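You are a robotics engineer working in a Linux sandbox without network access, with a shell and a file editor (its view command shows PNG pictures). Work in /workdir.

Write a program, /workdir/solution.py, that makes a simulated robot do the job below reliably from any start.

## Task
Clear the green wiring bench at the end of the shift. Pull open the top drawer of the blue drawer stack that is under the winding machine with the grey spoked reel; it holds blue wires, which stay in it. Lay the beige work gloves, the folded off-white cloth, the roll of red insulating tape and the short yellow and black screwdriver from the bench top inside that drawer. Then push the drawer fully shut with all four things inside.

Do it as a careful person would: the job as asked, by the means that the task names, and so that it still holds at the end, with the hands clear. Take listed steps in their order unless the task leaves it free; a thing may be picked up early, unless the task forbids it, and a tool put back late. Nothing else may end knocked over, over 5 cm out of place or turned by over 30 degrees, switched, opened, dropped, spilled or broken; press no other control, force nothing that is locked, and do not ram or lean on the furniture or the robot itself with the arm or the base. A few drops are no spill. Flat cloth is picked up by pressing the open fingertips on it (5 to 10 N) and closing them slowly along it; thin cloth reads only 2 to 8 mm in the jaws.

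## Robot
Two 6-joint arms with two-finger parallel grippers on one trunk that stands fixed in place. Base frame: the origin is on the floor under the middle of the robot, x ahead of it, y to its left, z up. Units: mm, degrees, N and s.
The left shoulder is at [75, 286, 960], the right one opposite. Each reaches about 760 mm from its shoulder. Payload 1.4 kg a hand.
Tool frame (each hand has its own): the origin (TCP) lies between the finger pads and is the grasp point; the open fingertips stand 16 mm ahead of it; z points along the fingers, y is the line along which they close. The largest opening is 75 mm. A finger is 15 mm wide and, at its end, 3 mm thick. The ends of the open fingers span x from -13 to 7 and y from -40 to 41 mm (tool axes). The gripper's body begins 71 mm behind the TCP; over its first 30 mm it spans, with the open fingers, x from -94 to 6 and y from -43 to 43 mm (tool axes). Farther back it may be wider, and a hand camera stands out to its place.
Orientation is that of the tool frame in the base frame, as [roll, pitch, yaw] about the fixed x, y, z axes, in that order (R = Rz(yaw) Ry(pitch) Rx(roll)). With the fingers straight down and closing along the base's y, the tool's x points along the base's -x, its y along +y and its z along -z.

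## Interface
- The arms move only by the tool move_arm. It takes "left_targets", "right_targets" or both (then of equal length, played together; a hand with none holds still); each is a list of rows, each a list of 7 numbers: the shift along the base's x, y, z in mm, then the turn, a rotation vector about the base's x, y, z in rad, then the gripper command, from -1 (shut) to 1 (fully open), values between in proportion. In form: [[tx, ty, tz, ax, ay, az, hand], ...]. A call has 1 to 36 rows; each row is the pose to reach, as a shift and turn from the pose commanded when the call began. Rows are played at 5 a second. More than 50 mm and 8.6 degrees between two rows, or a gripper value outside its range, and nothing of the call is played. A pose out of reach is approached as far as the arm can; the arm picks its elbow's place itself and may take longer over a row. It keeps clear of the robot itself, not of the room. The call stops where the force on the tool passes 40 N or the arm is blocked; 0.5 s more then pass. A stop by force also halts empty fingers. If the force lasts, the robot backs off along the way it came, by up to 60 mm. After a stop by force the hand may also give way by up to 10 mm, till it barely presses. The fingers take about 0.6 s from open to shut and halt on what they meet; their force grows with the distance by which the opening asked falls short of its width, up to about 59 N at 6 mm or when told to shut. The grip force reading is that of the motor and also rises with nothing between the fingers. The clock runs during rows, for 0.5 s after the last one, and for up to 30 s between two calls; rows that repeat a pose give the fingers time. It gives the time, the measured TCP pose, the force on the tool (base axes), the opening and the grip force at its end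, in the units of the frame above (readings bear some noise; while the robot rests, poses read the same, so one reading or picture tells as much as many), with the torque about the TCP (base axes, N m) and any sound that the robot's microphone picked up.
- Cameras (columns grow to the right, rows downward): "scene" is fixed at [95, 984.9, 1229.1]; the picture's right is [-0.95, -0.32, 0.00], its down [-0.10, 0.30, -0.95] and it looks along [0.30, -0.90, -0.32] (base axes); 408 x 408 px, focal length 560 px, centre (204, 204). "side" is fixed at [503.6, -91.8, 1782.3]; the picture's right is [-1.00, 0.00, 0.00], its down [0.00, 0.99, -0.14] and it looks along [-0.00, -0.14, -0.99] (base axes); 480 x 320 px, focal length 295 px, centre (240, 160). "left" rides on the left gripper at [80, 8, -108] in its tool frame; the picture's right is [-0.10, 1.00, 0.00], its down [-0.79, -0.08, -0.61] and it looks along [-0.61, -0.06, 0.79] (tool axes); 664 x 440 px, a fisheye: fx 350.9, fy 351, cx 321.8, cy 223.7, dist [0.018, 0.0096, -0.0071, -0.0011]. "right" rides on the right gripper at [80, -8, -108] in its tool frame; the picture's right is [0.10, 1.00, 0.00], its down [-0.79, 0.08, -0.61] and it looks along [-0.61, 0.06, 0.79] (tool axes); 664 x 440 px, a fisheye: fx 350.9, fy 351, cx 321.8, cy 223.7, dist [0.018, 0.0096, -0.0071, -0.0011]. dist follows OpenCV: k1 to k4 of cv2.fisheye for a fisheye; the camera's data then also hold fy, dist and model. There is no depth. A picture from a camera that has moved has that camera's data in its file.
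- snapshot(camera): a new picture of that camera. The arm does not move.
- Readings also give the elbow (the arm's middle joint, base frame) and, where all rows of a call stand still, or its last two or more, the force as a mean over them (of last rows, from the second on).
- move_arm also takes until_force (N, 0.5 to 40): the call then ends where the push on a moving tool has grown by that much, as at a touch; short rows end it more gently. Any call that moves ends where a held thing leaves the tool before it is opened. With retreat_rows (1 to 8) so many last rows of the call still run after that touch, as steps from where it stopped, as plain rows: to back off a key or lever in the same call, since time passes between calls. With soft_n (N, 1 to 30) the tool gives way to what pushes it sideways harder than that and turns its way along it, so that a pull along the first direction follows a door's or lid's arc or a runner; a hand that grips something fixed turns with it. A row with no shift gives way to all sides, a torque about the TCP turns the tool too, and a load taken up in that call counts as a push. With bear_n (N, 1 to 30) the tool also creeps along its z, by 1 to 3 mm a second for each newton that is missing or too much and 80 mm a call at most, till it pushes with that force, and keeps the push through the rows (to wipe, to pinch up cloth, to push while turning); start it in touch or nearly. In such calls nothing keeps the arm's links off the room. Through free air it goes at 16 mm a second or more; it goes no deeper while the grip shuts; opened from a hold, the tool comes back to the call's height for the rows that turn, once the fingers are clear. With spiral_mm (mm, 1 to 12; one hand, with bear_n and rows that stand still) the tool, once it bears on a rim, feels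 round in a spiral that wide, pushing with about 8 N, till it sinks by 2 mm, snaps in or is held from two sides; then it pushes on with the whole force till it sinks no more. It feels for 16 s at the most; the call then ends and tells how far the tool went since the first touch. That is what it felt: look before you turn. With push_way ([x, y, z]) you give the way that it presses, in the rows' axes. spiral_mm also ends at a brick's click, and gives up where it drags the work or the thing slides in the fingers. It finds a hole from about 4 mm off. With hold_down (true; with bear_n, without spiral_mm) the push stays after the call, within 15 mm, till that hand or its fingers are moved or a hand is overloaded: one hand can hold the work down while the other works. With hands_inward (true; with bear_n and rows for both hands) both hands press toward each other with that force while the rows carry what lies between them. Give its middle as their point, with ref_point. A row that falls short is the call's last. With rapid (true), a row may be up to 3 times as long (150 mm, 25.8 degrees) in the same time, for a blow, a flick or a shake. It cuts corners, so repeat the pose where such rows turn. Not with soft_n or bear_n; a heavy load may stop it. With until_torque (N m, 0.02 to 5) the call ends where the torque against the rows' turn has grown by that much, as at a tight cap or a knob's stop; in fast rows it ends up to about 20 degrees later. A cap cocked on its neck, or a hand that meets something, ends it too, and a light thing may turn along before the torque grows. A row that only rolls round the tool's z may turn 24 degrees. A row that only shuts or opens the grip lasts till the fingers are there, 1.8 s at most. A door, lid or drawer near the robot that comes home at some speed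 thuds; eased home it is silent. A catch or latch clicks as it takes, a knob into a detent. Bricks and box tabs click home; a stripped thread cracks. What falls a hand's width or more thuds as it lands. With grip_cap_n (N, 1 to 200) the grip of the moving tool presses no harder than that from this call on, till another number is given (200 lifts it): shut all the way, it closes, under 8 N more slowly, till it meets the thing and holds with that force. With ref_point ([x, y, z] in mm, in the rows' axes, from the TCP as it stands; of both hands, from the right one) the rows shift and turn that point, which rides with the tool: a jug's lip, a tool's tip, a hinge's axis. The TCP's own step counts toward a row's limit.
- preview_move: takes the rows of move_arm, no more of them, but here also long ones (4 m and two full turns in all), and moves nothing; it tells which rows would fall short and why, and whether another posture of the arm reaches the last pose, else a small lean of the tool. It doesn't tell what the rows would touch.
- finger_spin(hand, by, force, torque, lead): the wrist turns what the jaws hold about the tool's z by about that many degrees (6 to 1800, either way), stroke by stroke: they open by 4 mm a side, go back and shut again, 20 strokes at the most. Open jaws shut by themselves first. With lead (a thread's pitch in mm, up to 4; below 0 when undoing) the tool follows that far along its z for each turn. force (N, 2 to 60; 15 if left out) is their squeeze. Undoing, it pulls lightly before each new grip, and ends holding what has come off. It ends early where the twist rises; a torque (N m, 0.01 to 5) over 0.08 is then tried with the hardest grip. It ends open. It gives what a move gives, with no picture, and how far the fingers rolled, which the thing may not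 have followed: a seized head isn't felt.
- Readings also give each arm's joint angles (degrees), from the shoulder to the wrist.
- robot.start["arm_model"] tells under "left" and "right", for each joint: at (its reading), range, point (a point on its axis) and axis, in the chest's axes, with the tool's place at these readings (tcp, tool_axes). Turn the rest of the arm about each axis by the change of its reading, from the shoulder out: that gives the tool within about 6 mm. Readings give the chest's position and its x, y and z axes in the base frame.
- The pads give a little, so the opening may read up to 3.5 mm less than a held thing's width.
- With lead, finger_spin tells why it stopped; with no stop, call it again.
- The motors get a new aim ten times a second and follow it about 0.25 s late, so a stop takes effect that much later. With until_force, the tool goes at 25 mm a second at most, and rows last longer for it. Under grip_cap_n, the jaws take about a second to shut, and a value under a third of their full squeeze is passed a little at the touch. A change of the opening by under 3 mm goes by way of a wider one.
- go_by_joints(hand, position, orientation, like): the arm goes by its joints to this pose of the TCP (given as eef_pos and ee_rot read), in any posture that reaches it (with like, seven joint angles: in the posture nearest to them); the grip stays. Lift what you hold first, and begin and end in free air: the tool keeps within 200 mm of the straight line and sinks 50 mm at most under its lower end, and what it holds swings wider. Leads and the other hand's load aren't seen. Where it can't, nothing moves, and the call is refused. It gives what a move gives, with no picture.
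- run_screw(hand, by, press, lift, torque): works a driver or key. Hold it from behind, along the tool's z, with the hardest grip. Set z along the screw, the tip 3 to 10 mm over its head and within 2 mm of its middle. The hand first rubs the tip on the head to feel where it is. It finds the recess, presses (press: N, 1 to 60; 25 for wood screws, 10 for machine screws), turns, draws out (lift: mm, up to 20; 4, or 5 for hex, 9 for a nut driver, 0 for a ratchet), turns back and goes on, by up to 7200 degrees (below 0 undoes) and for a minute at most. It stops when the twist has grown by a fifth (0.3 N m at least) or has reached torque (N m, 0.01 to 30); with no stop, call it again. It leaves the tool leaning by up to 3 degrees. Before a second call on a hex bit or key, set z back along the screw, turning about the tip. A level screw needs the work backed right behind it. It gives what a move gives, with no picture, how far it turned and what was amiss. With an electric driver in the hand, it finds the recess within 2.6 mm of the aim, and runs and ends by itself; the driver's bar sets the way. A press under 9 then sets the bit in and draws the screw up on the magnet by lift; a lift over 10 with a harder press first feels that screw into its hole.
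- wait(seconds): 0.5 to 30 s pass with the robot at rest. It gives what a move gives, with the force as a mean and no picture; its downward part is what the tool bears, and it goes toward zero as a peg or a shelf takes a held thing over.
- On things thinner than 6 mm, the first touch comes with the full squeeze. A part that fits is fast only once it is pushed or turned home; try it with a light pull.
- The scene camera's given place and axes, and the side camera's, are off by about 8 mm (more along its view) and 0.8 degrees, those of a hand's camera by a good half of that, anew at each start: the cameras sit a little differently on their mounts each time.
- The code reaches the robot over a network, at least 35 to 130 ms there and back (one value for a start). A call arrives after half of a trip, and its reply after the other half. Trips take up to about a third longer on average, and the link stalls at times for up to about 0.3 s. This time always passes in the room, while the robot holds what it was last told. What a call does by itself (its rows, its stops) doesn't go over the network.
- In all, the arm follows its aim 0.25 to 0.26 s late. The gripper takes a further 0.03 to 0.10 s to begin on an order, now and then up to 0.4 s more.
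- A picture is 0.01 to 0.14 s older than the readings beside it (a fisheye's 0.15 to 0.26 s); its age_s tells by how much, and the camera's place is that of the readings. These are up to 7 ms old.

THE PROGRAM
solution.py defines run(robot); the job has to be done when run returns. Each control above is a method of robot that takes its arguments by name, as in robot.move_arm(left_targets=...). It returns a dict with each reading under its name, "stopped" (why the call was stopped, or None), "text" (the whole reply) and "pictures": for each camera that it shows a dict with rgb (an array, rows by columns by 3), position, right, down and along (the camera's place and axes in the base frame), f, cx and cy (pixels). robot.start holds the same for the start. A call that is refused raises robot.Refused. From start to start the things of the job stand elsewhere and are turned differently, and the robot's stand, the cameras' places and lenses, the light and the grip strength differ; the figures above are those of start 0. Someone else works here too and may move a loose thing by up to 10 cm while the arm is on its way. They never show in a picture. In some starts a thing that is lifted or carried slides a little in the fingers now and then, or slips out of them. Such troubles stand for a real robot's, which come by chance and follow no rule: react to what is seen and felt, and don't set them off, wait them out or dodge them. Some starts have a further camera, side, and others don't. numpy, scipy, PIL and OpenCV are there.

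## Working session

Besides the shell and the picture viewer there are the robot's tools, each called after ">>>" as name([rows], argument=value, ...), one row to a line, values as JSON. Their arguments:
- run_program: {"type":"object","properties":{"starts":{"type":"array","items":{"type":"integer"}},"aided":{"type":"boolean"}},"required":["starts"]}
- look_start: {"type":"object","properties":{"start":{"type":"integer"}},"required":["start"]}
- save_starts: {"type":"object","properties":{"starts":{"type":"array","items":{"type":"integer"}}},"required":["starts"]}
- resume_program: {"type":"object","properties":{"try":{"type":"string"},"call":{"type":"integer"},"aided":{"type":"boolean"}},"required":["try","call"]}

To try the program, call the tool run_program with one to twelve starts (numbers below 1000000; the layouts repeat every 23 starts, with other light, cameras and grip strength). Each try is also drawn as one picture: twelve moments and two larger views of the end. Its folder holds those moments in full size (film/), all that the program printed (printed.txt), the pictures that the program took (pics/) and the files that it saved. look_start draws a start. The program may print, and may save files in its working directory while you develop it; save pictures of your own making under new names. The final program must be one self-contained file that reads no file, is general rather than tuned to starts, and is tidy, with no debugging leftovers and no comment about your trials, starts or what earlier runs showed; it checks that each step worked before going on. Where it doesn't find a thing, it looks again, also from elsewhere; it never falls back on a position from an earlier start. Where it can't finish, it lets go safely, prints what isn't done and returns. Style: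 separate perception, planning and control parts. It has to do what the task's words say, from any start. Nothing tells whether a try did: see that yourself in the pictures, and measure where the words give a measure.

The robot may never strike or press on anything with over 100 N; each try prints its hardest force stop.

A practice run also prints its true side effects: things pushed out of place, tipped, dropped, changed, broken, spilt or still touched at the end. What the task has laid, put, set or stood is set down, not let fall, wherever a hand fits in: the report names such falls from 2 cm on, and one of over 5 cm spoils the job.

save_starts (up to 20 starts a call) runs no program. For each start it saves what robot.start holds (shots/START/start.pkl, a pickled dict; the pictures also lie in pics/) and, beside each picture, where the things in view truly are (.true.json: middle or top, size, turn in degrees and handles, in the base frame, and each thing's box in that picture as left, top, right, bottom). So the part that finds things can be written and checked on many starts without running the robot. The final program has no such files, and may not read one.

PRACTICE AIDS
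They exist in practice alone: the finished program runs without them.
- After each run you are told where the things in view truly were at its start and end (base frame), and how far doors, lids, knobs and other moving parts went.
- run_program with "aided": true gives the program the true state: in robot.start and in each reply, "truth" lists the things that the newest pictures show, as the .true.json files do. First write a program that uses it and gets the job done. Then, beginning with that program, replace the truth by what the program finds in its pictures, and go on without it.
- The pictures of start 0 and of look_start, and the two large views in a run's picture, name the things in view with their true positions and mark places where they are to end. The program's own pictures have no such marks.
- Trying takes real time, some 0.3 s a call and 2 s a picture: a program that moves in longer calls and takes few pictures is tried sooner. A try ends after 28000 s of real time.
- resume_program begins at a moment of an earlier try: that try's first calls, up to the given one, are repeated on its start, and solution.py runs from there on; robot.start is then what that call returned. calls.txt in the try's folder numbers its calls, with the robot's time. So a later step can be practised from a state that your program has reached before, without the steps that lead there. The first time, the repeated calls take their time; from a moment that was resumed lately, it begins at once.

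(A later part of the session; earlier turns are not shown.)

```bash
cd /workdir && ls runs | tail -8; ls runs/033* | head -30; cat t50.py; cat lg.sh; cat src/c_plan.py
```

```text
033_start247
033_start248
033_start249
033_start250
033_start251
033_start252
034_start243
035_start243
runs/033_start242:
calls.txt
film
film.png
pics
printed.txt
solution.py

runs/033_start243:
calls.txt
film
film.png
pics
printed.txt
solution.py

runs/033_start244:
calls.txt
film
film.png
pics
printed.txt
solution.py

runs/033_start245:
calls.txt
film
film.png
pics
printed.txt
import pickle,json,numpy as np,importlib.util,sys
sp=importlib.util.spec_from_file_location('s','/tmp/final_033.py'); s=importlib.util.module_from_spec(sp); sys.modules['s']=s; sp.loader.exec_module(s)
from s import *
np.set_printoptions(precision=0,suppress=True,linewidth=200)
st=pickle.load(open('shots/13/start.pkl','rb'))
import glob
tr=[t for f in glob.glob('shots/13/pics/*.true.json') for t in (lambda j:j if isinstance(j,list) else j.get('things',j))(json.load(open(f)))]
D=[t for t in tr if 'blue wire drawer' in t['name'] and 'centre' in t][0]
a=unit(D['axis']); h=np.array(D['handles'][0])-a*D['now']; h[2]=0
B=Pose(h,np.array([[a[1],-a[0],0],a,UP]).T).inverse()
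print('base',B.p)
for n,p in dict(switch=[281,-634,1030],button=[235,-687,1035],ram=[310,-706,925]).items(): print(n,B.out(p))
arm=Arm(st,'right',B)
for p,e in (([370.9,-535.4,992.9],[175.4,22.9,140.9]),([375.0,-533.5,999.1],[179.5,20.1,132.0])):
    P=B@Pose(np.array(p),Rotation.from_euler('xyz',e,degrees=True).as_matrix())
    q=arm.posture(P); b=arm.balls(q)
    print('tool',P.p,np.degrees(q))
    for m in MACHINES[4:7]:
        g=box_distance(b[:,:3],m)-b[:,3]; i=np.argsort(g)[:4]; print(m,[(int(k),b[k].round().tolist(),round(g[k])) for k in i])
# lg.sh RUN [from,to] [all]
d=runs/$1; f=$d/log.txt; [ -f $f ] || f=$d/printed.txt
if [ -n "$3" ]; then cat -n $f; else cat -n $f | grep -v "^ *[0-9]*.  #"; fi | awk -v r="${2:-1,99999}" 'BEGIN{split(r,a,",")} $1>=a[1]&&$1<=a[2]' | sed 's/\t/ /; s/  */ /g; s/\. / /g; s/\.\]/]/g; s/\[ /[/g' | cut -c1-${4:-170}
# =============================================================================
# Planning: the arms and the room
# =============================================================================

class Arm:
    """Closed-form kinematics of one arm in the bench frame, for many postures at once.

    A posture holds: the heading of the arm's plane, the slope of the upper arm,
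    the bends of elbow and wrist, the wrist's swing out of the plane, the roll.
    """

    def __init__(self, start, side, base):
        model = start["arm_model"][side]
        chest = base @ Pose(np.array(start["chest position"]), np.array(start["chest axes"]).T)
        moving = [i for i, axis in enumerate(model["axis"]) if np.any(axis)]
        points = chest.out(np.array(model["point"])[moving])
        axes = unit(np.array(model["axis"])[moving] @ chest.R.T)
        tool = chest @ Pose(np.array(model["tcp"]), np.array(model["tool_axes"]).T)
        centre = points[5] + axes[5] * ((points[4] - points[5]) @ axes[5])
        self.ahead = bearing(base.R[:, 0])
        self.foot = np.array([*points[0][:2], points[1][2]])
        self.offset = np.linalg.norm(points[1] - self.foot)
        self.links = np.linalg.norm(np.diff([*points[1:4], centre], axis=0), axis=1)
        self.centre = tool.into(centre)
        self.zeros = np.zeros(6)    # by how much the joints stand beyond their readings
        now = self.posture(tool)
        frames = self.frames(now)
        own_axes = [UP, -frames["across"], frames["across"], frames["across"], frames["swing"], tool.R[:, 2]]
        signs = np.sign(np.sum(axes * own_axes, axis=1))
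        play = np.array(model["range"])[moving] - np.array(model["at"])[moving, None]
        self.limits = np.sort(now[:, None] + np.radians(play) * signs[:, None], axis=1)

    def frames(self, q):
        """Joint points and tool pose of postures q."""
        q = np.asarray(q, float)
        out = heading(q[..., 0] + self.ahead)
        across = np.cross(UP, out)
        slopes = q[..., 1:2] - np.cumsum(np.concatenate([0 * q[..., :1], q[..., 2:4]], -1), -1)
        ways = np.cos(slopes)[..., None] * out[..., None, :] + np.sin(slopes)[..., None] * UP
        shoulder = self.foot + self.offset * out
        chain = shoulder[..., None, :] + np.cumsum(ways * self.links[:, None], -2)
        swing = np.cross(ways[..., 2, :], across)
        z = np.cos(q[..., 4:5]) * ways[..., 2, :] + np.sin(q[..., 4:5]) * across
        x = -np.cos(q[..., 5:]) * swing - np.sin(q[..., 5:]) * np.cross(z, swing)
        R = np.stack([x, np.cross(z, x), z], -1)
        return dict(shoulder=shoulder, elbow=chain[..., 0, :], wrist=chain[..., 1, :], centre=chain[..., 2, :],
                    across=across, swing=swing, p=chain[..., 2, :] - R @ self.centre, R=R)

    def pose(self, q):
        frames = self.frames(q)
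        return Pose(frames["p"], frames["R"])

    def postures(self, p, R):
        """Postures for tool poses, and the spare reach (below 0: too far)."""
        centre = p + R @ self.centre - self.foot
        out = heading(bearing(centre))
        across = np.cross(UP, out)
        x, z = np.broadcast_to(R[..., 0], centre.shape), np.broadcast_to(R[..., 2], centre.shape)
        sideways = np.clip(np.sum(z * across, -1), -1, 1)
        way = unit(z - sideways[..., None] * across)
        wrist = centre - self.links[2] * way - self.offset * out
        r, h = np.sum(wrist * out, -1), wrist[..., 2]
        upper, fore = self.links[:2]
        bend = np.arccos(np.clip((r * r + h * h - upper ** 2 - fore ** 2) / (2 * upper * fore), -1, 1))
        slope = np.arctan2(h, r) + np.arctan2(fore * np.sin(bend), upper + fore * np.cos(bend))
        pitch = wrap(slope - bend - np.arctan2(way[..., 2], np.sum(way * out, -1)))
        swing = np.cross(way, across)
        roll = np.arctan2(-np.sum(x * np.cross(z, swing), -1), -np.sum(x * swing, -1))
        q = np.stack([wrap(bearing(centre) - self.ahead), slope, bend, pitch, np.arcsin(sideways), roll], -1)
        return q, upper + fore - np.hypot(r, h) * (1 + self.zeros[2] * np.tan(bend / 2) / 2)

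    def posture(self, pose):
        return self.postures(pose.p, pose.R)[0]

    def jacobian(self, pose):
        """How the tool turns and shifts with each joint, at a pose."""
        f = self.frames(self.posture(pose) + 1e-4 * np.eye(7, 6, -1))
        return np.hstack([turn_vector(f["R"][1:] @ f["R"][0].T), f["p"][1:] - f["p"][0]]).T / 1e-4

    def joint_room(self, q):
        """The least angle to a joint's end; the straight elbow does not count as one."""
        q = q - self.zeros
        room = np.minimum(q - self.limits[:, 0], self.limits[:, 1] - q)
        room[..., 2] = self.limits[2, 1] - q[..., 2]
        room[..., 3::2] *= np.cos(q[..., 4:5])      # with the wrist swung far, these two turn much for little
        return room.min(-1)

    def distance(self, points):
        """Level distance from the arm's first axis."""
        return np.linalg.norm((points - self.foot)[..., :2], axis=-1)

    def balls(self, q, opening=FULL_OPENING, load=NO_LOAD):
        """Balls (x, y, z, radius) that cover the arm, what hangs in the hand, and the hand."""
        f = self.frames(q)
        rise = np.cross(unit(f["wrist"] - f["elbow"]), f["across"])
        parts = [(f["shoulder"] + k * (f["elbow"] - f["shoulder"]), 48) for k in (0.5, 0.75, 1)]
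        parts += [(f["elbow"] + k * (f["wrist"] - f["elbow"]) + 45 * (1 - k) ** 0.5 * rise, 42)
                  for k in (0.15, 0.4, 0.6, 0.8, 1)]
        parts += [(f["centre"], 42), (f["centre"] + 40 * f["swing"], 38)]
        parts += [(f["p"] + ball[:3], ball[3]) for ball in load]
        parts += [(f["p"] + f["R"] @ ball[:3], ball[3]) for ball in hand_balls(opening)]
        return np.stack([np.concatenate([c, np.full_like(c[..., :1], r)], -1) for c, r in parts], -2)


def hand_balls(opening):
    """Balls in the tool frame that cover gripper and camera; the six of the fingers' ends come last."""
    body = [(x, y, -84, 14) for x in (-82, -44, -6) for y in (-31, 0, 31)]
    body += [(-44, 0, -120, 38), (88, 0, -116, 22), (50, 0, -118, 12), (15, 0, -120, 12)]
    finger = [(-70, 12, -68, 11), (-40, 14, -60, 14), (-8, 14, -60, 14), (-22, 9, -38, 12),
              (-4, 9, -32, 10), (-4, 5, -10, 8), (-2, 2, 12, 4)]
    return np.array(body + [(x, side * (opening / 2 + y), z, r) for x, y, z, r in finger for side in (-1, 1)], float)


def signed_distance(beyond):
    return np.linalg.norm(np.maximum(beyond, 0), axis=-1) + np.minimum(beyond.max(-1), 0)


def box_distance(points, box):
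    return signed_distance(np.maximum(np.array(box[0::2]) - points, points - np.array(box[1::2])))


def reel_distance(points, reel):
    x, z, radius, back, front = reel
    return signed_distance(np.stack([np.hypot(points[..., 0] - x, points[..., 2] - z) - radius,
                                     np.maximum(back - points[..., 1], points[..., 1] - front)], -1))


@dataclass
class Room:
    """What an arm has to keep clear of."""
    base: Pose                  # the robot's base frame
    drawn: float                # how far the drawer is out; may be one value for each posture
    drawer: list                # boxes round its parts when it is shut
    things: list                # boxes round the loose things
    other_arm: np.ndarray       # balls

    def gaps(self, balls):
        """For each ball, the gap to the nearest obstacle."""
        points = balls[..., :3]
        in_drawer = points - np.asarray(self.drawn)[..., None, None] * OUT
        in_base = self.base.into(points)
        gaps = [box_distance(points, box) for box in FURNITURE + MACHINES + self.things]
        gaps += [reel_distance(points, reel) for reel in REELS]
        gaps += [box_distance(in_drawer, box) for box in self.drawer]
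        gaps += [box_distance(in_base, box) for box in TRUNK]
        gaps += [np.linalg.norm(points - ball[:3], axis=-1) - ball[3] for ball in self.other_arm]
        return np.min(gaps, 0) - balls[..., 3]

    def clearance(self, arm, q, opening, load=NO_LOAD, tips_back=np.zeros(3)):
        """For each posture, the least gap to the room and from the hand to its own upper arm.

        Fingers that are meant to touch are judged as if they stood tips_back away.
        """
        balls = arm.balls(q, opening, load)
        balls[..., -6:, :3] += tips_back
        upper, hand = balls[..., :3, None, :], balls[..., None, 10:, :]
        own = np.linalg.norm(upper[..., :3] - hand[..., :3], axis=-1) - upper[..., 3] - hand[..., 3]
        gaps = self.gaps(balls)
        gaps[..., -6:] *= 2             # the fingertips' place is known best
        gaps[..., :10] -= 5             # that of the arm's links least
        return np.minimum(gaps.min(-1), own.min((-1, -2)) + 15)


def travel(a, b):
    return np.linalg.norm((b - a) * JOINT_WEIGHTS, axis=-1)


def between(a, b, step=15.0):
    return np.linspace(a, b, int(travel(a, b) / step) + 2)


def find_route(room, arm, start, goal, opening, load, margin=35.0):
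    """Postures that lead from start to goal through free air, or None."""
    ends = np.array([start, goal])
    end_gaps = room.clearance(arm, ends, opening, load)

    def free(q):
        near_ends = end_gaps - 3 + 0.1 * travel(q[:, None], ends)
        return room.clearance(arm, q, opening, load) >= np.minimum(margin, near_ends.min(1))

    def linked(a, b):
        return free(between(a, b)).all()

    if linked(start, goal):
        return [start, goal]
    raised = [arm.posture(arm.pose(q).shifted(height * UP)) for height in (80, 160, 240) for q in ends]
    rng = np.random.default_rng(0)
    for spread in (50, 100, 200, 320):
        nodes = start + rng.random((240, 1)) * (goal - start)
        nodes = nodes + rng.normal(size=nodes.shape) * spread / JOINT_WEIGHTS * [1, 1, 1, 0.6, 0.25, 0.3]
        nodes = np.vstack([raised, nodes])
        nodes = nodes[(arm.joint_room(nodes) > 0.1) & (nodes[:, 2] > 0.35)]
        nodes = nodes[free(nodes)]
        nodes = nodes[np.argsort(travel(start, nodes) + travel(nodes, goal))][:40]
        firsts, lasts = [], []
        for node in nodes:
            from_start, to_goal = linked(start, node), linked(node, goal)
            if from_start and to_goal:
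                return [start, node, goal]
            firsts += [node] * int(from_start)
            lasts += [node] * int(to_goal)
        pairs = sorted(itertools.product(firsts, lasts),
                       key=lambda n: travel(start, n[0]) + travel(*n) + travel(n[1], goal))
        for first, last in pairs[:40]:
            if linked(first, last):
                return [start, first, last, goal]
    return find_route(room, arm, start, goal, opening, load, margin - 12) if margin > 20 else None
```

```bash
cd /workdir && cat src/c2_moves.py
```

```text
# =============================================================================
# Planning: the moves of the job
# =============================================================================

HOVER = 35.0        # how far over a thing the last look at it is taken
# How to drag each thing: how far from its middle the fingers may press, the penalty for that,
# the height they press at, and the distance from the arm within which it can be grasped.
FETCHES = {"tape": ((0, 8, 16, 24), (0, 1, 3, 5), 12, 590), "screwdriver": ((-42, -35), (0, 2), 2, 590),
           "cloth": ((25, 35, 45, 53), (0, 0.3, 1, 2), 6, 620)}
# How much each thing in the drawer is shunned as ground for others, and from how far.
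SHUNNED = {"gloves": (3, 20), "cloth": (2, 10), "wires": (10, 16), "tape": (1, 10), "screwdriver": (2, 6),
           "bump": (4, 10)}
CORNER = (-216, -85, EDGE, 70)      # of the drawer, beside the gloves; it is kept free for the screwdriver


@dataclass
class Plan:
    """Key poses of the tool for one move."""
    poses: list
    cost: float


def shortfall(value, wanted):
    return np.maximum(1 - value / wanted, 0) ** 2


def least_gaps(room, arm, p, R, step, *hand):
    """For each of some rows of key poses, the least gap to the room at steps along it."""
    keys = np.arange(p.shape[1])
    blend = np.maximum(1 - np.abs(np.arange(0, keys[-1] + 0.1, step)[:, None] - keys), 0)
    drawn = blend @ np.broadcast_to(room.drawn, keys.shape)
    q = arm.postures(blend @ p, tool_axes(blend @ R[..., 2], blend @ R[..., 1]))[0]
    states, index = np.unique(np.c_[np.vstack(q), np.tile(drawn, len(q))].round(5), axis=0, return_inverse=True)
    gaps = replace(room, drawn=states[:, 6]).clearance(arm, states[:, :6], *hand)
    return np.where(arm.joint_room(q).min(1) > 0.04, gaps[index].reshape(len(q), -1).min(1), -np.inf)


def cheapest(room, arm, points, axes, cost, opening, tips_back, load=NO_LOAD, least_gap=8.0, spare=(20, 50)):
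    """The best of many candidates that the arm can do, or None.

    points and axes hold a list of key poses; each has a value for every candidate.
    An arm that is nearly stretched moves roughly; spare tells how much reach must and should be left.
    """
    p = np.stack([np.broadcast_to(point, (len(cost), 3)) for point in points], 1)
    R = np.stack([np.broadcast_to(one, (len(cost), 3, 3)) for one in axes], 1)
    q, left = arm.postures(p, R)
    left, joints = left.min(1), arm.joint_room(q).min(1)
    cost = cost + 4 * shortfall(joints, 0.35) + 3 * shortfall(left - spare[1] + 30, 30)
    order = np.array([i for i in np.argsort(cost) if joints[i] > 0.05 and left[i] > spare[0]], int)
    best = None
    for some in np.split(order, np.r_[60, 200, 500:len(order):1000]):
        if not len(some) or best and cost[some[0]] > best.cost:
            break
        for step in (1, 0.25):      # the key poses first, then the ways between them
            gaps = least_gaps(room, arm, p[some], R[some], step, opening, load, tips_back)
            some, gaps = some[gaps >= least_gap], gaps[gaps >= least_gap]
            if not len(some):
                break
        total = cost[some] + 8 * shortfall(gaps, 35)
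        if len(some) and (not best or total.min() < best.cost):
            i = some[np.argmin(total)]
            best = Plan([Pose(*pose) for pose in zip(p[i], R[i])], total.min())
    return best


def feasible(room, arm, pose, opening):
    """Whether the fingers can be set down at a pose."""
    return bool(cheapest(room, arm, [pose.p], [pose.R], np.zeros(1), opening, 13 * UP, least_gap=2, spare=(4, 0)))


def plan_escape(room, arm, pose, opening):
    """A short step, backward if that can be, that gets the hand out of a tight place."""
    shifts = 45 * unit(np.stack(grid(*[(-1, -0.5, 0, 0.5, 1)] * 3), -1))
    return cheapest(room, arm, [pose.p + shifts / 2, pose.p + shifts], [pose.R] * 2, shifts @ pose.R[:, 2] / 15,
                    opening, 0 * UP, least_gap=-25, spare=(5, 0))


def sideways(swing, tilt, flip):
    """Orientations that point into the bench and close across a bar that runs along it."""
    way = np.stack([np.sin(swing), -np.cos(swing) * np.cos(tilt), -np.cos(swing) * np.sin(tilt)], -1)
    return tool_axes(way, flip[:, None] * np.cross(way, ALONG))


def tips_over(point, axes, height):
    """TCP positions that put the fingers' ends over a point, their lowest corner at a height."""
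    corner = 10 * np.abs(axes[..., 2, 0])
    return point * [1, 1, 0] + (height + corner)[..., None] * UP - axes @ TIP


def plan_drawer(room, arm, goal=0):
    """Key poses at the handle: well clear of it, before it, on it from where it is until it is out by goal,
    and before it again. Pressing it home takes some more reach."""
    x, swing, tilt, more, flip, lift = grid((-35, 0, 35), degrees(-45, 45, 15), degrees(10, 59, 7),
                                            degrees(0, 50, 10), (-1, 1), (60, 30, 0) if room.drawn > 100 else [0])
    stations = room.drawn + np.array([0, 0, 0, 0.5, 1, 1]) * (goal - room.drawn)
    axes = [sideways(swing, tilt + more * y / max(*stations, PULLS[-1]), flip) for y in stations]
    points = [x[:, None] * ALONG + y * OUT + HANDLE * UP for y in stations]
    for end in (0, 1, -1):
        points[end] = points[end] - np.interp(stations[end], (0, 200), (55, 40)) * axes[end][..., 2]
    points[0] = points[0] + lift[:, None] * UP
    cost = 1.5 * swing ** 2 + (x / 70) ** 2 + 3 * (tilt - 0.4) ** 2 + more ** 2 + (lift.max() - lift) / 20
    return cheapest(replace(room, drawn=stations), arm, points, axes, cost, 20, 0 * UP,
                    least_gap=4 if goal else 2, spare=(20, 50) if goal else (10, 66))


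def plan_pull(room, arm):
    """The plan that draws the drawer out far, but not so far that the arm gets into a tight place."""
    best = None
    for goal in PULLS:
        penalty = (PULLS[0] - goal) / 15
        plan = plan_drawer(room, arm, goal) if not best or penalty < best.cost else None
        if plan and (not best or plan.cost + penalty < best.cost):
            best = Plan(plan.poses, plan.cost + penalty)
    return best


def plan_slide(room, arm, goal):
    """Key poses as at the handle, but for a grip from above on one of the drawer's side walls."""
    side, y, tilt, flip = grid((-1, 1), np.arange(60, 161, 20), degrees(-30, 30, 10), (-1, 1))
    axes = tool_axes(np.stack([0 * tilt, -np.sin(tilt), -np.cos(tilt)], -1), flip[:, None] * ALONG)
    stations = room.drawn + np.array([0, 0, 0, 0.5, 1, 1]) * (goal - room.drawn)
    on = np.stack([side * WALL[0], y - min(room.drawn, goal), np.full_like(y, WALL[1] - 10)], -1)
    points = [on + station * OUT - back * axes[..., 2] for station, back in zip(stations, (150, 58, 0, 0, 0, 58))]
    return cheapest(replace(room, drawn=stations), arm, points, [axes] * 6, 3 * tilt ** 2, FULL_OPENING, 0 * UP)


def handle_opening(pose):
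    """The steeper the tool, the less room its inner finger has behind the handle."""
    return float(np.interp(-pose.R[2, 2], (0.7, 0.92), (56, 36)))


def overhang(gloves):
    """The point near the middle of the gloves where they stand out farthest toward the bench's edge."""
    points = trace(np.vstack([gloves.outline, gloves.outline[:1]]))
    points = points[np.abs(points[:, 0] - gloves.middle[0]) < 17]
    return points[np.argmax(points[:, 1])]


def plan_gloves(room, arm, gloves, wires):
    """Key poses that take the gloves by their overhang and lay them at the drawer's back.

    They are: before the gloves, on them, lifted, carried along, carried out, lowered past the
    bench's edge, standing on the floor, laid down, drawn back from under them, and clear.
    """
    swing, tilt, flip, carry, steep, place, back, gap = grid(
        degrees(-30, 30, 10), degrees(2, 14, 3), (-1, 1), degrees(5, 45, 10), degrees(42, 58, 8),
        (-5, 15, 35, 55), (45, 33), (40, 25, 12))
    askew = wrap(bearing(gloves.axis), np.pi)
    level = sideways(swing, tilt, flip)
    carried, hanging = (sideways(swing - askew, slope, flip) for slope in (carry, steep))
    on = np.array([overhang(gloves)[0], EDGE + 18, TOP + 13])
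    x = (place + (on - gloves.middle) @ heading(askew))[:, None] * ALONG
    high = -10 * OUT + (TOP + 175) * UP
    out = x + (EDGE + gap + GLOVES_SPAN * np.cos(steep))[:, None] * OUT
    y = np.clip(wires[2] - 105, 18, 50)
    down = x + [0, y + 30, 653]
    points = [on - back[:, None] * level[..., 2], on, on[0] * ALONG + high, x + high, out + 935 * UP, out + 835 * UP,
              x + [0, y, 750], down, down + 20 * OUT - 10 * hanging[..., 2],
              down + 20 * OUT - 60 * hanging[..., 2] + 110 * UP]
    axes = [level, level, sideways(swing, (tilt + carry) / 2, flip), carried] + [hanging] * 6
    cost = 3 * swing ** 2 + 20 * (tilt - 0.09) ** 2 + carry ** 2 + 2 * (steep - 0.73)
    cost += (55 - place) / 50 + (45 - back) / 20 + 3 * shortfall(gap, 40)
    return cheapest(room, arm, points, axes, cost, 62, 14 * OUT, least_gap=2, spare=(10, 50))


def from_above(on, axes, back):
    """TCP positions on the way to some: where the camera has them in view, just over them, and on them."""
    return [on + HOVER * UP - back[:, None] * axes[..., 2], on + HOVER * UP, on]


def plan_grasp(room, arm, thing, tilt):
    """Key poses that lead round a small thing from above; the fingers close across it, if it is long."""
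    long = thing.shape.symmetry > 0
    azimuths = bearing(thing.axis) + np.array([0, np.pi]) if long else degrees(0, 350, 10)
    azimuth, side, back = grid(azimuths, degrees(-15, 15, 5) if long else [0], (70, 120))
    axes = turn(side[:, None] * heading(azimuth)) @ leaning(azimuth, tilt)
    opening = grasp_opening(thing)
    on = tips_over(thing.middle + 7 * axes[..., 2], axes, TOP + opening / 2 * np.abs(axes[:, 2, 1]))
    cost = 3 * (np.abs(tilt) - 0.3) ** 2 + 40 * side ** 2 - back / 100 + 1.2
    return cheapest(room, arm, from_above(on, axes, back), [axes] * 3, cost, opening, 13 * UP)


def grasp_opening(thing):
    return min(np.ptp(thing.shape.corners[:, 1]) + 24, FULL_OPENING)


def plan_pinch(room, arm, cloth):
    """Key poses that lead on to an edge of the cloth from above, with the outer finger a little lower."""
    side, along, tilt, flip, back = grid(range(4), (-25, -12, 0, 12, 25), degrees(-30, 30, 7.5), (-1, 1), (70, 120))
    first, second = cloth.outline[side.astype(int)], cloth.outline[side.astype(int) - 1]
    edge = unit(second - first)
    outward = np.cross(UP, edge)
    way = edge * np.sin(tilt)[:, None] - UP * np.cos(tilt)[:, None] - 0.09 * outward
    axes = tool_axes(way, flip[:, None] * outward)
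    on = tips_over((first + second) / 2 + along[:, None] * edge - 11 * outward, axes, TOP + 3)
    cost = 4 * tilt ** 2 + (along / 35) ** 2 + 1.5 * (1 - outward[:, 1]) - back / 100 + 1.2
    return cheapest(room, arm, from_above(on, axes, back), [axes] * 3, cost, FULL_OPENING, 10 * UP)


def plan_drag(room, arm, thing, spots, penalties, shifts):
    """Key poses that set the shut fingers on one of some spots and slide a thing by one of some shifts."""
    sweeps = thing.outline + 5 * UP + np.linspace(0, 1, 7)[:, None, None, None] * shifts[:, None]
    gaps = np.min([box_distance(sweeps, box) for box in MACHINES + room.things], 0).min(-1)
    shifts = shifts[np.all(gaps >= np.minimum(gaps[0] - 1, 4), 0)]
    if not len(shifts):
        return None
    shifts = shifts[np.argsort(np.linalg.norm(shifts, axis=1))[:6]]
    spot, shift, aside, tilt, roll = grid(range(len(spots)), range(len(shifts)), degrees(-20, 20, 10),
                                          degrees(15, 65, 5), np.radians([-105, -90, -75, 0, 75, 90, 105]))
    spots, penalties, shifts = spots[spot.astype(int)], penalties[spot.astype(int)], shifts[shift.astype(int)]
    axes = leaning(bearing(spots - arm.foot) + aside, tilt, roll)
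    on = tips_over(spots, axes, spots[:, 2])
    cost = 3 * tilt ** 2 + penalties + np.linalg.norm(shifts, axis=1) / 60
    points = from_above(on, axes, np.full(len(on), 100)) + [on + shifts, on + shifts + 60 * UP]
    return cheapest(room, arm, points, [axes] * 5, cost, 0, 10 * UP, least_gap=3, spare=(6, 44))


def plan_fetch(room, arm, name, thing):
    """A drag that brings a thing that is too far for a grasp toward the arm."""
    offsets, penalties, height, reach = FETCHES[name]
    spots = thing.middle + np.outer(offsets, unit((arm.foot - thing.middle) * [1, 1, 0])) + height * UP
    shifts = level_grid((-240, 240, -40, 240), 0, 20).reshape(-1, 3)
    near = arm.distance(thing.middle + shifts) < min(reach, arm.distance(thing.middle) - 30)
    shifts = shifts[near & (thing.middle[1] + shifts[:, 1] < EDGE - 40)]
    return plan_drag(room, arm, thing, spots, np.array(penalties), shifts)


def plan_nudge(room, arm, gloves, wires):
    """A drag that makes the gloves stand out over the bench's edge, at a place where the arm can take them."""
    for along in (0, 30, -30, 60, -60, 100, -100):
        shift = along * ALONG + (EDGE + 19 - overhang(gloves)[1]) * OUT
        if plan_gloves(room, arm, gloves.shifted(shift), wires):
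            plan = plan_drag(room, arm, gloves, gloves.middle + 24 * UP[None], np.zeros(1), shift[None])
            if plan:
                return plan
    return None


def crowding(spots, radius, boxes):
    """How much a disc at each spot would lie on what is in the drawer; that is given as pairs of name and box."""
    total = np.zeros(spots.shape[:-1])
    for name, box in boxes:
        weight, distance = SHUNNED[name]
        total += weight * np.clip(1 - box_distance(spots, (*box[:4], 0, 2 * TOP)) / (radius + distance), 0, 1.5)
    return total


def plan_set_down(room, arm, thing, grip, shunned, leeway=0.0):
    """Key poses over and on a free or at least even spot of the drawer for a thing that was gripped at the pose grip.

    The way down slants in under the bench's edge. A plan that is made well ahead needs some leeway.
    """
    x, y, spin, lean = grid(np.arange(-170, 171, 20), np.arange(30, room.drawn - 90, 15),
                            degrees(0, 345, 15), degrees(-16, 16, 16))
    on = np.stack([x, y, grip.p[2] - TOP + FLOOR + 20 * np.abs(lean)], -1)
    spins = turn((spin[:, None] - bearing(grip.R[:, 1])) * UP)
    axes = spins @ grip.R @ turn(lean[:, None] * OUT)
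    fits = arm.postures(on, axes)[1] > 0
    on, spins, axes, lean = on[fits], spins[fits], axes[fits], lean[fits]
    fingers = np.outer((-0.5, 0, 0.5), grasp_opening(thing) * grip.R[:, 1])
    outline = np.vstack([trace((thing.outline - grip.p) * [1, 1, 0], step=14), fingers])
    spots = on[:, None] + outline @ np.swapaxes(spins, 1, 2)
    margin = -box_distance(spots, np.add(open_floor(room.drawn), (0, 0, -30, -30, 0, 0))).max(1)
    crowded = crowding(spots, 0, shunned)
    cost = crowded.mean(1) + 3 * crowded.max(1) - 2 * crowded.min(1) + 20 * shortfall(margin, 16) + 12 * lean ** 2
    if thing.shape.symmetry:        # laid along the runners, it cannot roll to the wires
        cost += (spins @ thing.axis)[:, 0] ** 2 * (0.5 + 2 * crowded.max(1))
    return cheapest(room, arm, [on + (TOP + 55 - FLOOR) * UP + 52 * OUT, on], [axes] * 2, cost, FULL_OPENING, 10 * UP,
                    least_gap=8 + leeway, spare=(12 + leeway, 50))


def plan_transfer(room, arm, thing, shunned):
    """The grasp that is best together with the setting down that can follow it."""
    grasps = [plan_grasp(room, arm, thing, tilt) for tilt in degrees(-35, 35, 7)]
    best = None
    for grasp in sorted(filter(None, grasps), key=lambda plan: plan.cost):
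        if best and grasp.cost + 1.5 > best.cost:
            break
        set_down = plan_set_down(room, arm, thing, grasp.poses[-1], shunned, 5)
        if set_down and (not best or grasp.cost + set_down.cost < best.cost):
            best = Plan(grasp.poses, grasp.cost + set_down.cost)
    return best


def plan_spread(room, arm, grip, laid):
    """Key poses that lay the hanging cloth flat: high, its end on the ground, half way, and down."""
    x, y, angle, flip, tilt, more = grid(np.arange(-145, 126, 15), np.arange(50, room.drawn - 120, 25),
                                         degrees(0, 330, 30), (-1, 1), degrees(0, 40, 5), degrees(0, 15, 15))
    middle, forward = np.stack([x, y, np.full_like(x, FLOOR + 26)], -1), heading(angle)
    upper, lower = (tool_axes(leaning(bearing(middle - arm.foot), slope)[..., 2], flip[:, None] * forward)
                    for slope in (tilt + more, tilt))
    end = middle - forward * HANG / 2
    points = [middle + (HANG + 139) * UP, end + HANG * UP,
              end + 0.6 * HANG * (forward + UP), end + 0.9 * HANG * forward + 25 * UP]
    cost = crowding(middle, 50, [(name, box) for name, box in laid.items() if name != "gloves"])
    if "gloves" in laid:    # on them it leaves most of the floor free
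        cost += np.linalg.norm((middle - box_middle(laid["gloves"]))[:, :2], axis=1) / 40
    cost += 2 * (np.sum(lower[..., 2] * forward, 1) + 0.26) ** 2 + more + 0.5 * np.sin(2 * angle) ** 2
    cost += 5 * (upper[:, 2, 0] - grip.R[2, 0]) ** 2
    return cheapest(room, arm, points, [upper, upper, lower, lower], cost, 40, 10 * UP, least_gap=4, spare=(10, 50))


def plan_passage(room, arm, start, goal, point, opening, load):
    """A pose at a point that lies well on the way between two postures."""
    azimuth, tilt, roll = grid(degrees(0, 330, 30), degrees(0, 45, 15), degrees(0, 345, 15))
    axes = leaning(azimuth, tilt, roll)
    q = arm.postures(point, axes)[0]
    return cheapest(room, arm, [point], [axes], (travel(start, q) + travel(q, goal)) / 60, opening, 0 * UP, load)


def clear_of_fingers(rays):
    """Whether some directions from a hand's camera, in tool axes, show in its picture past the open fingers."""
    pitch, aside = np.arctan2(-rays[..., 0], rays[..., 2]), np.abs(rays[..., 1])
    return (pitch > 0.08) & (aside < 0.68) & ((pitch < 0.52) | (aside < 0.18) & (pitch < 0.95))


def plan_view(room, arm, area, height, near, used=()):
    """A pose close to the posture near from which the hand's camera sees a level area, away from used places."""
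    targets = np.stack(grid(np.linspace(*area[:2], 6), np.linspace(*area[2:4], 5), [height + 5]), -1)
    azimuth, tilt, distance, roll = grid(degrees(0, 330, 30), degrees(5, 53, 16), (260, 330, 400, 480),
                                         degrees(0, 345, 15))
    sights = leaning(azimuth, tilt, roll)
    eyes = targets.mean(0) - distance[:, None] * sights[..., 2]
    axes = sights @ turn(0.32 * OUT)
    points = eyes - axes @ CAMERA
    seen = clear_of_fingers(unit(targets - eyes[:, None]) @ axes)
    seen &= ~hidden(targets + 0 * eyes[:, None], eyes[:, None], bench_solids(room.drawn))
    cost = 10 * (1 - seen.mean(1)) + 2 * tilt ** 2 + distance / 400 + travel(near, arm.postures(points, axes)[0]) / 500
    cost += sum(10 * shortfall(np.linalg.norm(points - place, axis=1), 200) for place in used)
    return cheapest(room, arm, [points], [axes], cost, FULL_OPENING, 0 * UP, least_gap=25)
```

```bash
cd /workdir && cat src/e_job.py
```

```text
class Worker:
    """Both arms and the cameras, with what is known of the bench: how to go about and to look."""

    def __init__(self, robot):
        self.robot, self.eyes = robot, Eyes(robot)
        self.drawn = 0.0        # how far the drawer is out
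        self.things = {}        # on the bench, as last seen
        self.laid = {}          # boxes round what lies in the drawer
        self.base, readings = self.find_base()
        self.hands = [Hand(robot, side, self.base, readings) for side in SIDES]
        self.working = self.hands[0]

    def find_base(self):
        """Where the robot stands. If that does not show, the hands are raised and turned for other views."""
        readings, shots = self.robot.start, self.robot.start["pictures"]
        for _ in range(3):
            base = self.eyes.find_base(shots, readings)
            if base:
                return base, readings
            rows = [[0, 0, 10 * i, 0, 0, 0.1 * i, 1] for i in range(1, 5)]
            readings = self.robot.move_arm(left_targets=rows, right_targets=rows)
            shots = {name: self.eyes.shoot(name) for name in shots}
        raise Failure("the bench and its drawers were not found")

    def other(self, hand):
        return self.hands[hand is self.hands[0]]

    def room(self, hand, without=None, alone=False):
        """The obstacles for a hand; alone, with the other one at rest."""
        other = self.other(hand)
        return Room(self.base, self.drawn, DRAWER + [ROUND_HANDLE] * (without != "handle"),
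                    [thing.box for name, thing in self.things.items() if name != without],
                    other.arm.balls(REST[other.side] if alone else other.posture))

    def choose(self, planner, without=None, hands=None):
        """The hand with the best plan and its key poses, or two Nones. The other hand goes to rest."""
        plans = [(hand, planner(self.room(hand, without, alone=True), hand)) for hand in hands or self.hands]
        plans = [(hand, plan) for hand, plan in plans if plan]
        if not plans:
            return None, None
        hand, plan = min(plans, key=lambda pair: pair[1].cost + 0.5 * (pair[0] is not self.working))
        self.rest(self.other(hand))
        self.working = hand
        return hand, plan.poses

    def rest(self, hand):
        if travel(hand.posture, REST[hand.side]) > 60:
            self.working = hand
            self.go(hand, hand.arm.pose(REST[hand.side]))

    def go(self, hand, *poses):
        """Go through free air by way of some poses."""
        room, route = self.room(hand), [hand.posture]
        for pose in poses:
            leg = find_route(room, hand.arm, route[-1], hand.arm.posture(pose), hand.opening, hand.load)
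            if leg is None:
                raise Setback(f"there is no free way for the {hand.side} arm")
            route += leg[1:]
        hand.follow(route)

    def lower(self, hand):
        """Bring what a hand holds down on to the bench, if it is over that, or else into the drawer."""
        ahead = GLOVES_SPAN * hand.pose.R[:, 2] * (hand.held == "gloves")
        x, y, _ = hand.pose.p + ahead / 2
        ground = TOP if y < EDGE - 30 else FLOOR
        if ground == FLOOR:
            hand.shift((np.clip(x, -120, 120) - x) * ALONG)
            hand.shift((box_middle(open_floor(self.drawn))[1] / 2 - y) * OUT)
        height = hand.pose.p[2] - ground
        free = height + ahead[2] - (HANG if hand.held == "cloth" else 40)
        hand.shift(hand.press(-UP, max(free, 7), height, give=8) * UP)

    def back_off(self):
        """Set down whatever the working hand holds, and draw the hand back."""
        hand = self.working
        if hand.held in THINGS:
            with contextlib.suppress(Setback):
                self.lower(hand)
        hand.let_go(max(hand.opening + 14, 36))
        room = self.room(hand)
        plan = plan_escape(room, hand.arm, hand.pose, hand.opening)
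        if plan and room.clearance(hand.arm, hand.posture, hand.opening) < 60:
            hand.play(plan.poses)

    def look(self, hand, drawer_doubt=5.0):
        """Take a picture with a hand's camera, and mend by it the hand's pose and how far the drawer is out."""
        picture = self.eyes.hand_picture(hand.side, self.eyes.shoot(hand.side), hand.pose, hand.opening, hand.spread)
        move, fits = align([picture], borders_of(bench_bodies(self.drawn)), bench_solids(self.drawn),
                           (0, drawer_doubt * (self.drawn > 0), 0))
        if fits.sum() < 20:
            picture.error = np.zeros(6)
        else:
            hand.mend(picture.error, learn=fits.sum() > 130 and not hand.held)
            self.drawn += move[1]
        return picture

    def sight(self, picture, names):
        """Note where a picture shows some things on the bench. Returns the names of those that it shows."""
        found = []
        for name in names:
            solids = bench_solids(self.drawn)
            solids += [thing.box for other, thing in self.things.items() if other == "gloves" != name]
            thing = find_thing(picture, name, solids)
            if not thing and name in self.things:
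                thing = track_thing(picture, self.things[name], solids)
            if thing:
                self.things[name] = thing
                found.append(name)
        return found

    def view(self, area, height, used=None, hands=None, near=None):
        """A picture of a level area, taken away from the used places; its own is added to them."""
        used = [] if used is None else used
        hand, poses = self.choose(lambda room, hand: plan_view(
            room, hand.arm, area, height, hand.posture if near is None else near, used), hands=hands)
        if not hand:
            raise Setback("no hand can get a view")
        used.append(poses[0].p)
        self.go(hand, poses[0])
        hand.set_width(FULL_OPENING)
        return self.look(hand)

    def search_bench(self, *names, rounds=2):
        """Look for things where they last were and then all over the bench. Returns whether all were found."""
        areas = [box_round(self.things.pop(name).middle[None], 130) for name in names if name in self.things]
        used = []
        for area in areas + rounds * BENCH_AREAS:
            unseen = [name for name in THINGS if name not in self.laid and name not in self.things]
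            self.sight(self.view(area, TOP, used), unseen)
            if all(name in self.things for name in names):
                return True
        return False

    def search_drawer(self, name, views):
        """A box round a thing in the drawer, or None if a number of views do not show it."""
        used = []
        for _ in range(views):
            box = find_in_drawer(self.view(open_floor(self.drawn, 30), FLOOR, used), name, self.drawn)
            if box:
                return box
        return None


# =============================================================================
# The job
# =============================================================================

class Job(Worker):
    def __init__(self, robot):
        super().__init__(robot)
        self.taken = set()      # what has left the bench; if it gets lost, it may be anywhere
        self.wires_lead = None  # y of the wires' front in the shut drawer
        self.doubted = 0 * UP   # a place of the gloves that has been checked again from above

    def do(self):
        """Do the job. Returns what is not done."""
        if not self.attempt(self.open_drawer, 4):
            return ["the drawer is not open, and nothing is laid in it"]
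        if self.drawn < WIDE:
            self.attempt(self.slide_drawer, 2, PULLS[0])
        self.attempt(lambda: self.search_bench(*THINGS, rounds=1), 2)
        for name in 2 * THINGS:     # one thing may be in the way of another
            if name not in self.laid:
                self.attempt(self.put_away, 8, name)
        missing = [f"not in the drawer: the {name}" for name in THINGS if name not in self.laid]
        if missing or not self.attempt(self.shut_drawer, 4):
            missing.append("the drawer is not shut")
        for hand in self.hands:
            self.attempt(self.rest, 2, hand)
        return missing

    def attempt(self, step, tries, *arguments):
        """Do a step, again after each setback. Returns whether it was done."""
        for _ in range(tries):
            try:
                step(*arguments)
                return True
            except Failure as failure:
                print(failure)
                return False
            except (Setback, self.robot.Refused) as setback:
                print(setback)
                with contextlib.suppress(Setback):
                    self.back_off()
        return False

    # ---- the drawer

    def take_hold(self, part, planner):
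        """Grip the drawer's handle or wall. Returns the hand, and its poses half way and at the end of the move."""
        hand, poses = self.choose(lambda room, hand: planner(room, hand.arm), part)
        if not hand:
            raise Failure(f"the drawer's {part} is out of reach")
        planned = self.drawn
        clear, before, on, half, end, _ = poses
        self.go(hand, clear)
        hand.set_width(handle_opening(before) if part == "handle" else FULL_OPENING)
        self.look(hand)
        hand.along([before.shifted((self.drawn - planned) * OUT)], 12)
        hand.settle(hand.aim, tries=1)
        self.look(hand)
        on = on.shifted((self.drawn - planned) * OUT)
        for goal in (on.backed(22), on):
            hand.along([goal], 8)
            hand.settle(goal)
        hand.grip(part, 30)
        return hand, half, end

    @contextlib.contextmanager
    def moving_drawer(self, hand):
        """Keep track of the drawer while a hand moves it; then let go of it and look."""
        lead = hand.pose.p[1] - self.drawn
        try:
            yield
        finally:
            self.drawn = max(hand.pose.p[1] - lead, AJAR)
        on = hand.pose
        hand.let_go(35)
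        hand.settle(on, 4, 1)
        hand.along([on.backed(58)], 15)
        self.look(hand, 10)

    def move_drawer(self, part, planner):
        """Take the drawer to where a plan leads."""
        hand, half, end = self.take_hold(part, planner)
        with self.moving_drawer(hand):
            hand.along([half, end], 14)
            lag = (end.p[1] - hand.pose.p[1]) * OUT
            hand.shift(lag)
            hand.shift(-lag)

    def see_wires(self):
        """Note where the wires are. From then on they tell whether the drawer has gone along with the hand."""
        wires = self.search_drawer("wires", 3)
        if not wires:
            raise Setback("the blue wires do not show in the drawer")
        self.wires_lead = self.wires_lead or wires[3] - self.drawn
        if abs(wires[3] - self.wires_lead - self.drawn) > 35:
            self.drawn = wires[3] - self.wires_lead
        self.laid["wires"] = wires

    def open_drawer(self):
        if self.drawn < PULLS[-1] - 25:
            self.move_drawer("handle", plan_pull)
        self.see_wires()
        if self.drawn < PULLS[-1] - 25:
            raise Setback("the drawer is not open")

    def slide_drawer(self, goal):
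        """Move the open drawer by its wall, where its handle is too close under the robot."""
        if abs(self.drawn - goal) > 25:
            self.move_drawer("wall", lambda room, arm: plan_slide(room, arm, goal))
        self.see_wires()
        if abs(self.drawn - goal) > 25:
            raise Setback("the drawer has not gone along with the hand")

    def shut_drawer(self):
        """Push the drawer in, ease it home until it stands, and see that it is shut."""
        if not any(plan_drawer(self.room(hand, "handle", alone=True), hand.arm) for hand in self.hands):
            self.slide_drawer(PULLS[-1] - 20)
        hand, half, end = self.take_hold("handle", plan_drawer)
        with self.moving_drawer(hand):
            if self.drawn > 80:
                hand.along([half, end.shifted(30 * OUT)], 14)
            left = hand.aim.p[1] - end.p[1]
            pressed = hand.press(-OUT, min(left / 2, 10), left + 50, give=6.5, step=3)
            hand.shift(min(pressed, 5) * OUT)
        if not pressed or self.drawn > 4:
            self.drawn = max(self.drawn, AJAR)
            raise Setback("the drawer is not fully shut")
        self.drawn = 0.0

    # ---- the things

    def put_away(self, name):
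        """Take a thing from the bench, lay it in the drawer, and see that it is there."""
        box = self.search_drawer(name, 1) if name in self.taken else None
        self.taken.discard(name)
        if not box:
            if name not in self.things and not self.search_bench(name):
                self.taken.add(name)
                raise Failure(f"the {name} was not found")
            box = {"gloves": self.lay_gloves, "cloth": self.lay_cloth}.get(name, self.lay_small)(name)
            if not self.search_drawer(name, 3):
                raise Setback(f"the {name} does not show in the drawer")
        self.laid[name] = box

    def lifted(self, name):
        self.taken.add(name)
        return self.things.pop(name)

    def close_in(self, hand, name, width, far, over, on):
        """Come over a thing, following it as it is seen. Returns where the pose on it has got to."""
        planned = self.things[name]
        self.go(hand, far)
        hand.set_width(width, 3)
        for _ in range(2):
            if not self.sight(self.look(hand), [name]):
                self.search_bench(name)
                raise Setback(f"the {name} is not where it was")
            goal, below = (self.things[name].follow(planned, pose) for pose in (over, on))
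            distance, angle = goal.gap(over)
            if distance > 30 or angle > 0.45 or not feasible(self.room(hand, name), hand.arm, below, hand.opening):
                raise Setback(f"the {name} has moved")
            hand.along([goal])
            hand.settle(goal)
        return below

    def drag(self, name, planner):
        """Slide a thing over the bench with the shut fingers, and look where it has got to."""
        hand, poses = self.choose(planner, name)
        if not hand:
            raise Failure(f"the {name} is out of reach")
        far, over, on, end, _ = poses
        hand.press(-UP, HOVER - 14, HOVER + 45, self.close_in(hand, name, 0, far, over, on).p)
        hand.shift(end.p - on.p, 8)
        self.things[name] = self.things[name].shifted(end.p - on.p)
        hand.shift(60 * UP)
        self.search_bench(name)

    def reach(self, name, planner):
        """The hand and the key poses that take a thing from above; it is dragged nearer if need be."""
        for _ in range(4):
            if name not in self.things:
                raise Setback(f"the {name} is not where it was")
            thing = self.things[name]
            hand, poses = self.choose(lambda room, hand: planner(room, hand.arm, thing), name)
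            if hand:
                return hand, poses
            self.drag(name, lambda room, hand: plan_fetch(room, hand.arm, name, thing))
        raise Failure(f"the {name} is out of reach")

    def come_down(self, hand, name, poses):
        """Bring the open fingers down on the bench at a thing. Returns how far they are pressed."""
        on = self.close_in(hand, name, grasp_opening(self.things[name]), *poses)
        pressed = hand.press(-UP, HOVER - 14, HOVER + 45, on.p)
        if hand.pose.p[2] > on.p[2] + 11:
            raise Setback(f"the fingers did not get down at the {name}")
        return pressed

    def deliver(self, hand, step, *arguments):
        """Do a step with what is held; after a setback that leaves it in the fingers, lift it and try again."""
        for _ in range(3):
            try:
                return step(hand, *arguments)
            except Setback as setback:
                if not hand.held:
                    raise
                print(setback)
                hand.shift(max(TOP + 60 - hand.pose.p[2], 20) * UP, 10)
        return step(hand, *arguments)

    def carry(self, hand, goal):
        """Take what is held to a pose over the drawer, keeping over the bench or the drawer."""
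        height = TOP + 40 - min(hand.load[:, 2] - hand.load[:, 3])
        corner = np.array([np.clip(hand.pose.p[0], -170, 170), EDGE - 30, height])
        plan = plan_passage(self.room(hand), hand.arm, hand.posture, hand.arm.posture(goal), corner,
                            hand.opening, hand.load)
        self.go(hand, *(plan.poses if plan else []), goal)
        self.look(hand)
        hand.settle(goal, 4, 1)

    def lay_gloves(self, name):
        def planner(room, hand):
            return plan_gloves(room, hand.arm, self.things[name], self.laid["wires"])

        hand, poses = self.choose(planner, name)
        if hand:
            picture = self.view(self.things[name].box, TOP, hands=[hand], near=hand.arm.posture(poses[0]))
            if not self.sight(picture, [name]) and not self.search_bench(name):
                raise Failure("the gloves were not found")
        gloves = self.things[name]
        hand, poses = self.choose(planner, name)
        if not hand or overhang(gloves)[1] < EDGE + 12 * any(name in one.missed for one in self.hands):
            self.drag(name, lambda room, hand: plan_nudge(room, hand.arm, gloves, self.laid["wires"]))
            raise Setback("the gloves had to be drawn to where they can be gripped")
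        before, on, lifted, along, out, low, standing, down, back, clear = poses
        self.go(hand, before)
        hand.set_width(62)
        if not still_there(self.look(hand), gloves) and np.linalg.norm(gloves.middle - self.doubted) > 15:
            self.doubted = gloves.middle
            raise Setback("the gloves seem to have moved")
        hand.settle(before)
        distance = before.gap(on)[0]
        pressed = hand.press(unit(on.p - before.p), distance - 17, distance + 25, on.p, give=2.5, step=2.8)
        free = hand.pose.p[1] + 1.5 - 18 * on.R[2, 2]      # the lower finger closes up past the bench's edge
        hand.shift(pressed * OUT)
        hand.settle(Pose(np.array([on.p[0], free, on.p[2]]), on.R), tries=3)
        hand.grip(name, 200)
        self.lifted(name)
        hand.shift(25 * UP, 10)
        self.deliver(hand, Hand.along, [lifted, along], 12)
        self.deliver(hand, self.stand_gloves, out, low, standing)
        start, parts = hand.aim, np.linspace(0, 1, 15)[1:]
        hand.held = None        # they slide from the opening fingers as these go down
        hand.play([start.toward(down, part).shifted(12 * np.sin(np.pi * part) * OUT) for part in parts],
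                  list(30 + 36 * parts))
        hand.along([back], 5)
        hand.along([clear])
        x = down.p[0] - on.p[0] + gloves.middle[0]
        return x - 135, x + 130, down.p[1] - 125, down.p[1] + 15, FLOOR, FLOOR + 26

    @staticmethod
    def stand_gloves(hand, out, low, standing):
        """Lower the gloves past the bench's edge until their far side stands on the drawer's floor."""
        for poses in ([out], [low, standing.shifted(20 * UP)]):
            hand.along(poses, 14)
            hand.settle(poses[-1], 6, 1)
        hand.shift(-25 * UP, 7)
        if hand.pose.gap(standing)[0] > 22:
            raise Setback("the gloves did not get down into the drawer")

    def lay_cloth(self, name):
        hand, poses = self.reach(name, plan_pinch)
        self.come_down(hand, name, poses)
        hand.shift(-6 * UP, 5)
        hand.grip(name, 200, rows=12)
        hand.load = np.array([[0, 0, -30, 45.0], [0, 0, -80, 45]])
        self.lifted(name)
        hand.along([hand.aim.shifted(shift) for shift in (40 * UP, 110 * UP + 10 * OUT, 160 * UP + 50 * OUT)], 12)
        return self.deliver(hand, self.spread, poses[-1])

    def spread(self, hand, grip):
        """Lay the hanging cloth flat in the drawer. Returns a box round it."""
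        plan = plan_spread(self.room(hand), hand.arm, grip, self.laid)
        if not plan:
            raise Setback("there is no place for the cloth")
        high, touching, half, down = plan.poses
        self.carry(hand, high)
        hand.along([touching], 15)
        hand.along([half, down], 10)
        hand.let_go(40)
        forward = unit((down.p - touching.p) * [1, 1, 0])
        hand.along([hand.aim.shifted(40 * UP + 10 * forward), half.shifted(130 * UP)], 15)
        return box_round((touching.p + down.p)[None] / 2, 70)

    def lay_small(self, name):
        shunned = list(({"screwdriver": CORNER, **self.laid} if name == "tape" else self.laid).items())
        hand, poses = self.reach(name, lambda room, arm, thing: plan_transfer(room, arm, thing, shunned))
        hand.shift((self.come_down(hand, name, poses) + 2) * UP)
        hand.grip(name, SQUEEZES[name])
        hand.load = np.array([[0, 0, -5, 32.0]])
        thing, grip = self.lifted(name), hand.pose
        hand.shift(60 * UP, 12)
        return self.deliver(hand, self.set_down, thing, grip, shunned)

    def set_down(self, hand, thing, grip, shunned):
        """Set a small thing down in the drawer, away from what is shunned. Returns a box round it."""
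        plan = plan_set_down(self.room(hand), hand.arm, thing, grip, shunned)
        if not plan:
            raise Setback(f"there is no place for the {hand.held}")
        over, on = plan.poses
        box = box_round(on.out(grip.into(thing.outline + 15 * UP)), -4)
        self.carry(hand, over)
        shunned.append(("bump", box))       # in case it has to be tried elsewhere
        depth, way = over.gap(on)[0], unit(on.p - over.p)
        pressed = hand.press(way, depth - 65, depth + 30, give=8)
        if hand.pose.p[2] > on.p[2] + 15 + 15 * sum(name == "bump" for name, _ in shunned):
            raise Setback(f"the {hand.held} did not get down to the drawer's floor")
        hand.shift(-0.7 * pressed * way)
        hand.let_go(hand.opening + 16)
        hand.shift(-40 * way, 8)
        hand.along([over])
        return box


def run(robot):
    try:
        missing = Job(robot).do()
    except Failure as failure:
        missing = [str(failure)]
    print("Not done: " + "; ".join(missing) if missing else "The bench is cleared and the drawer is shut.")
```

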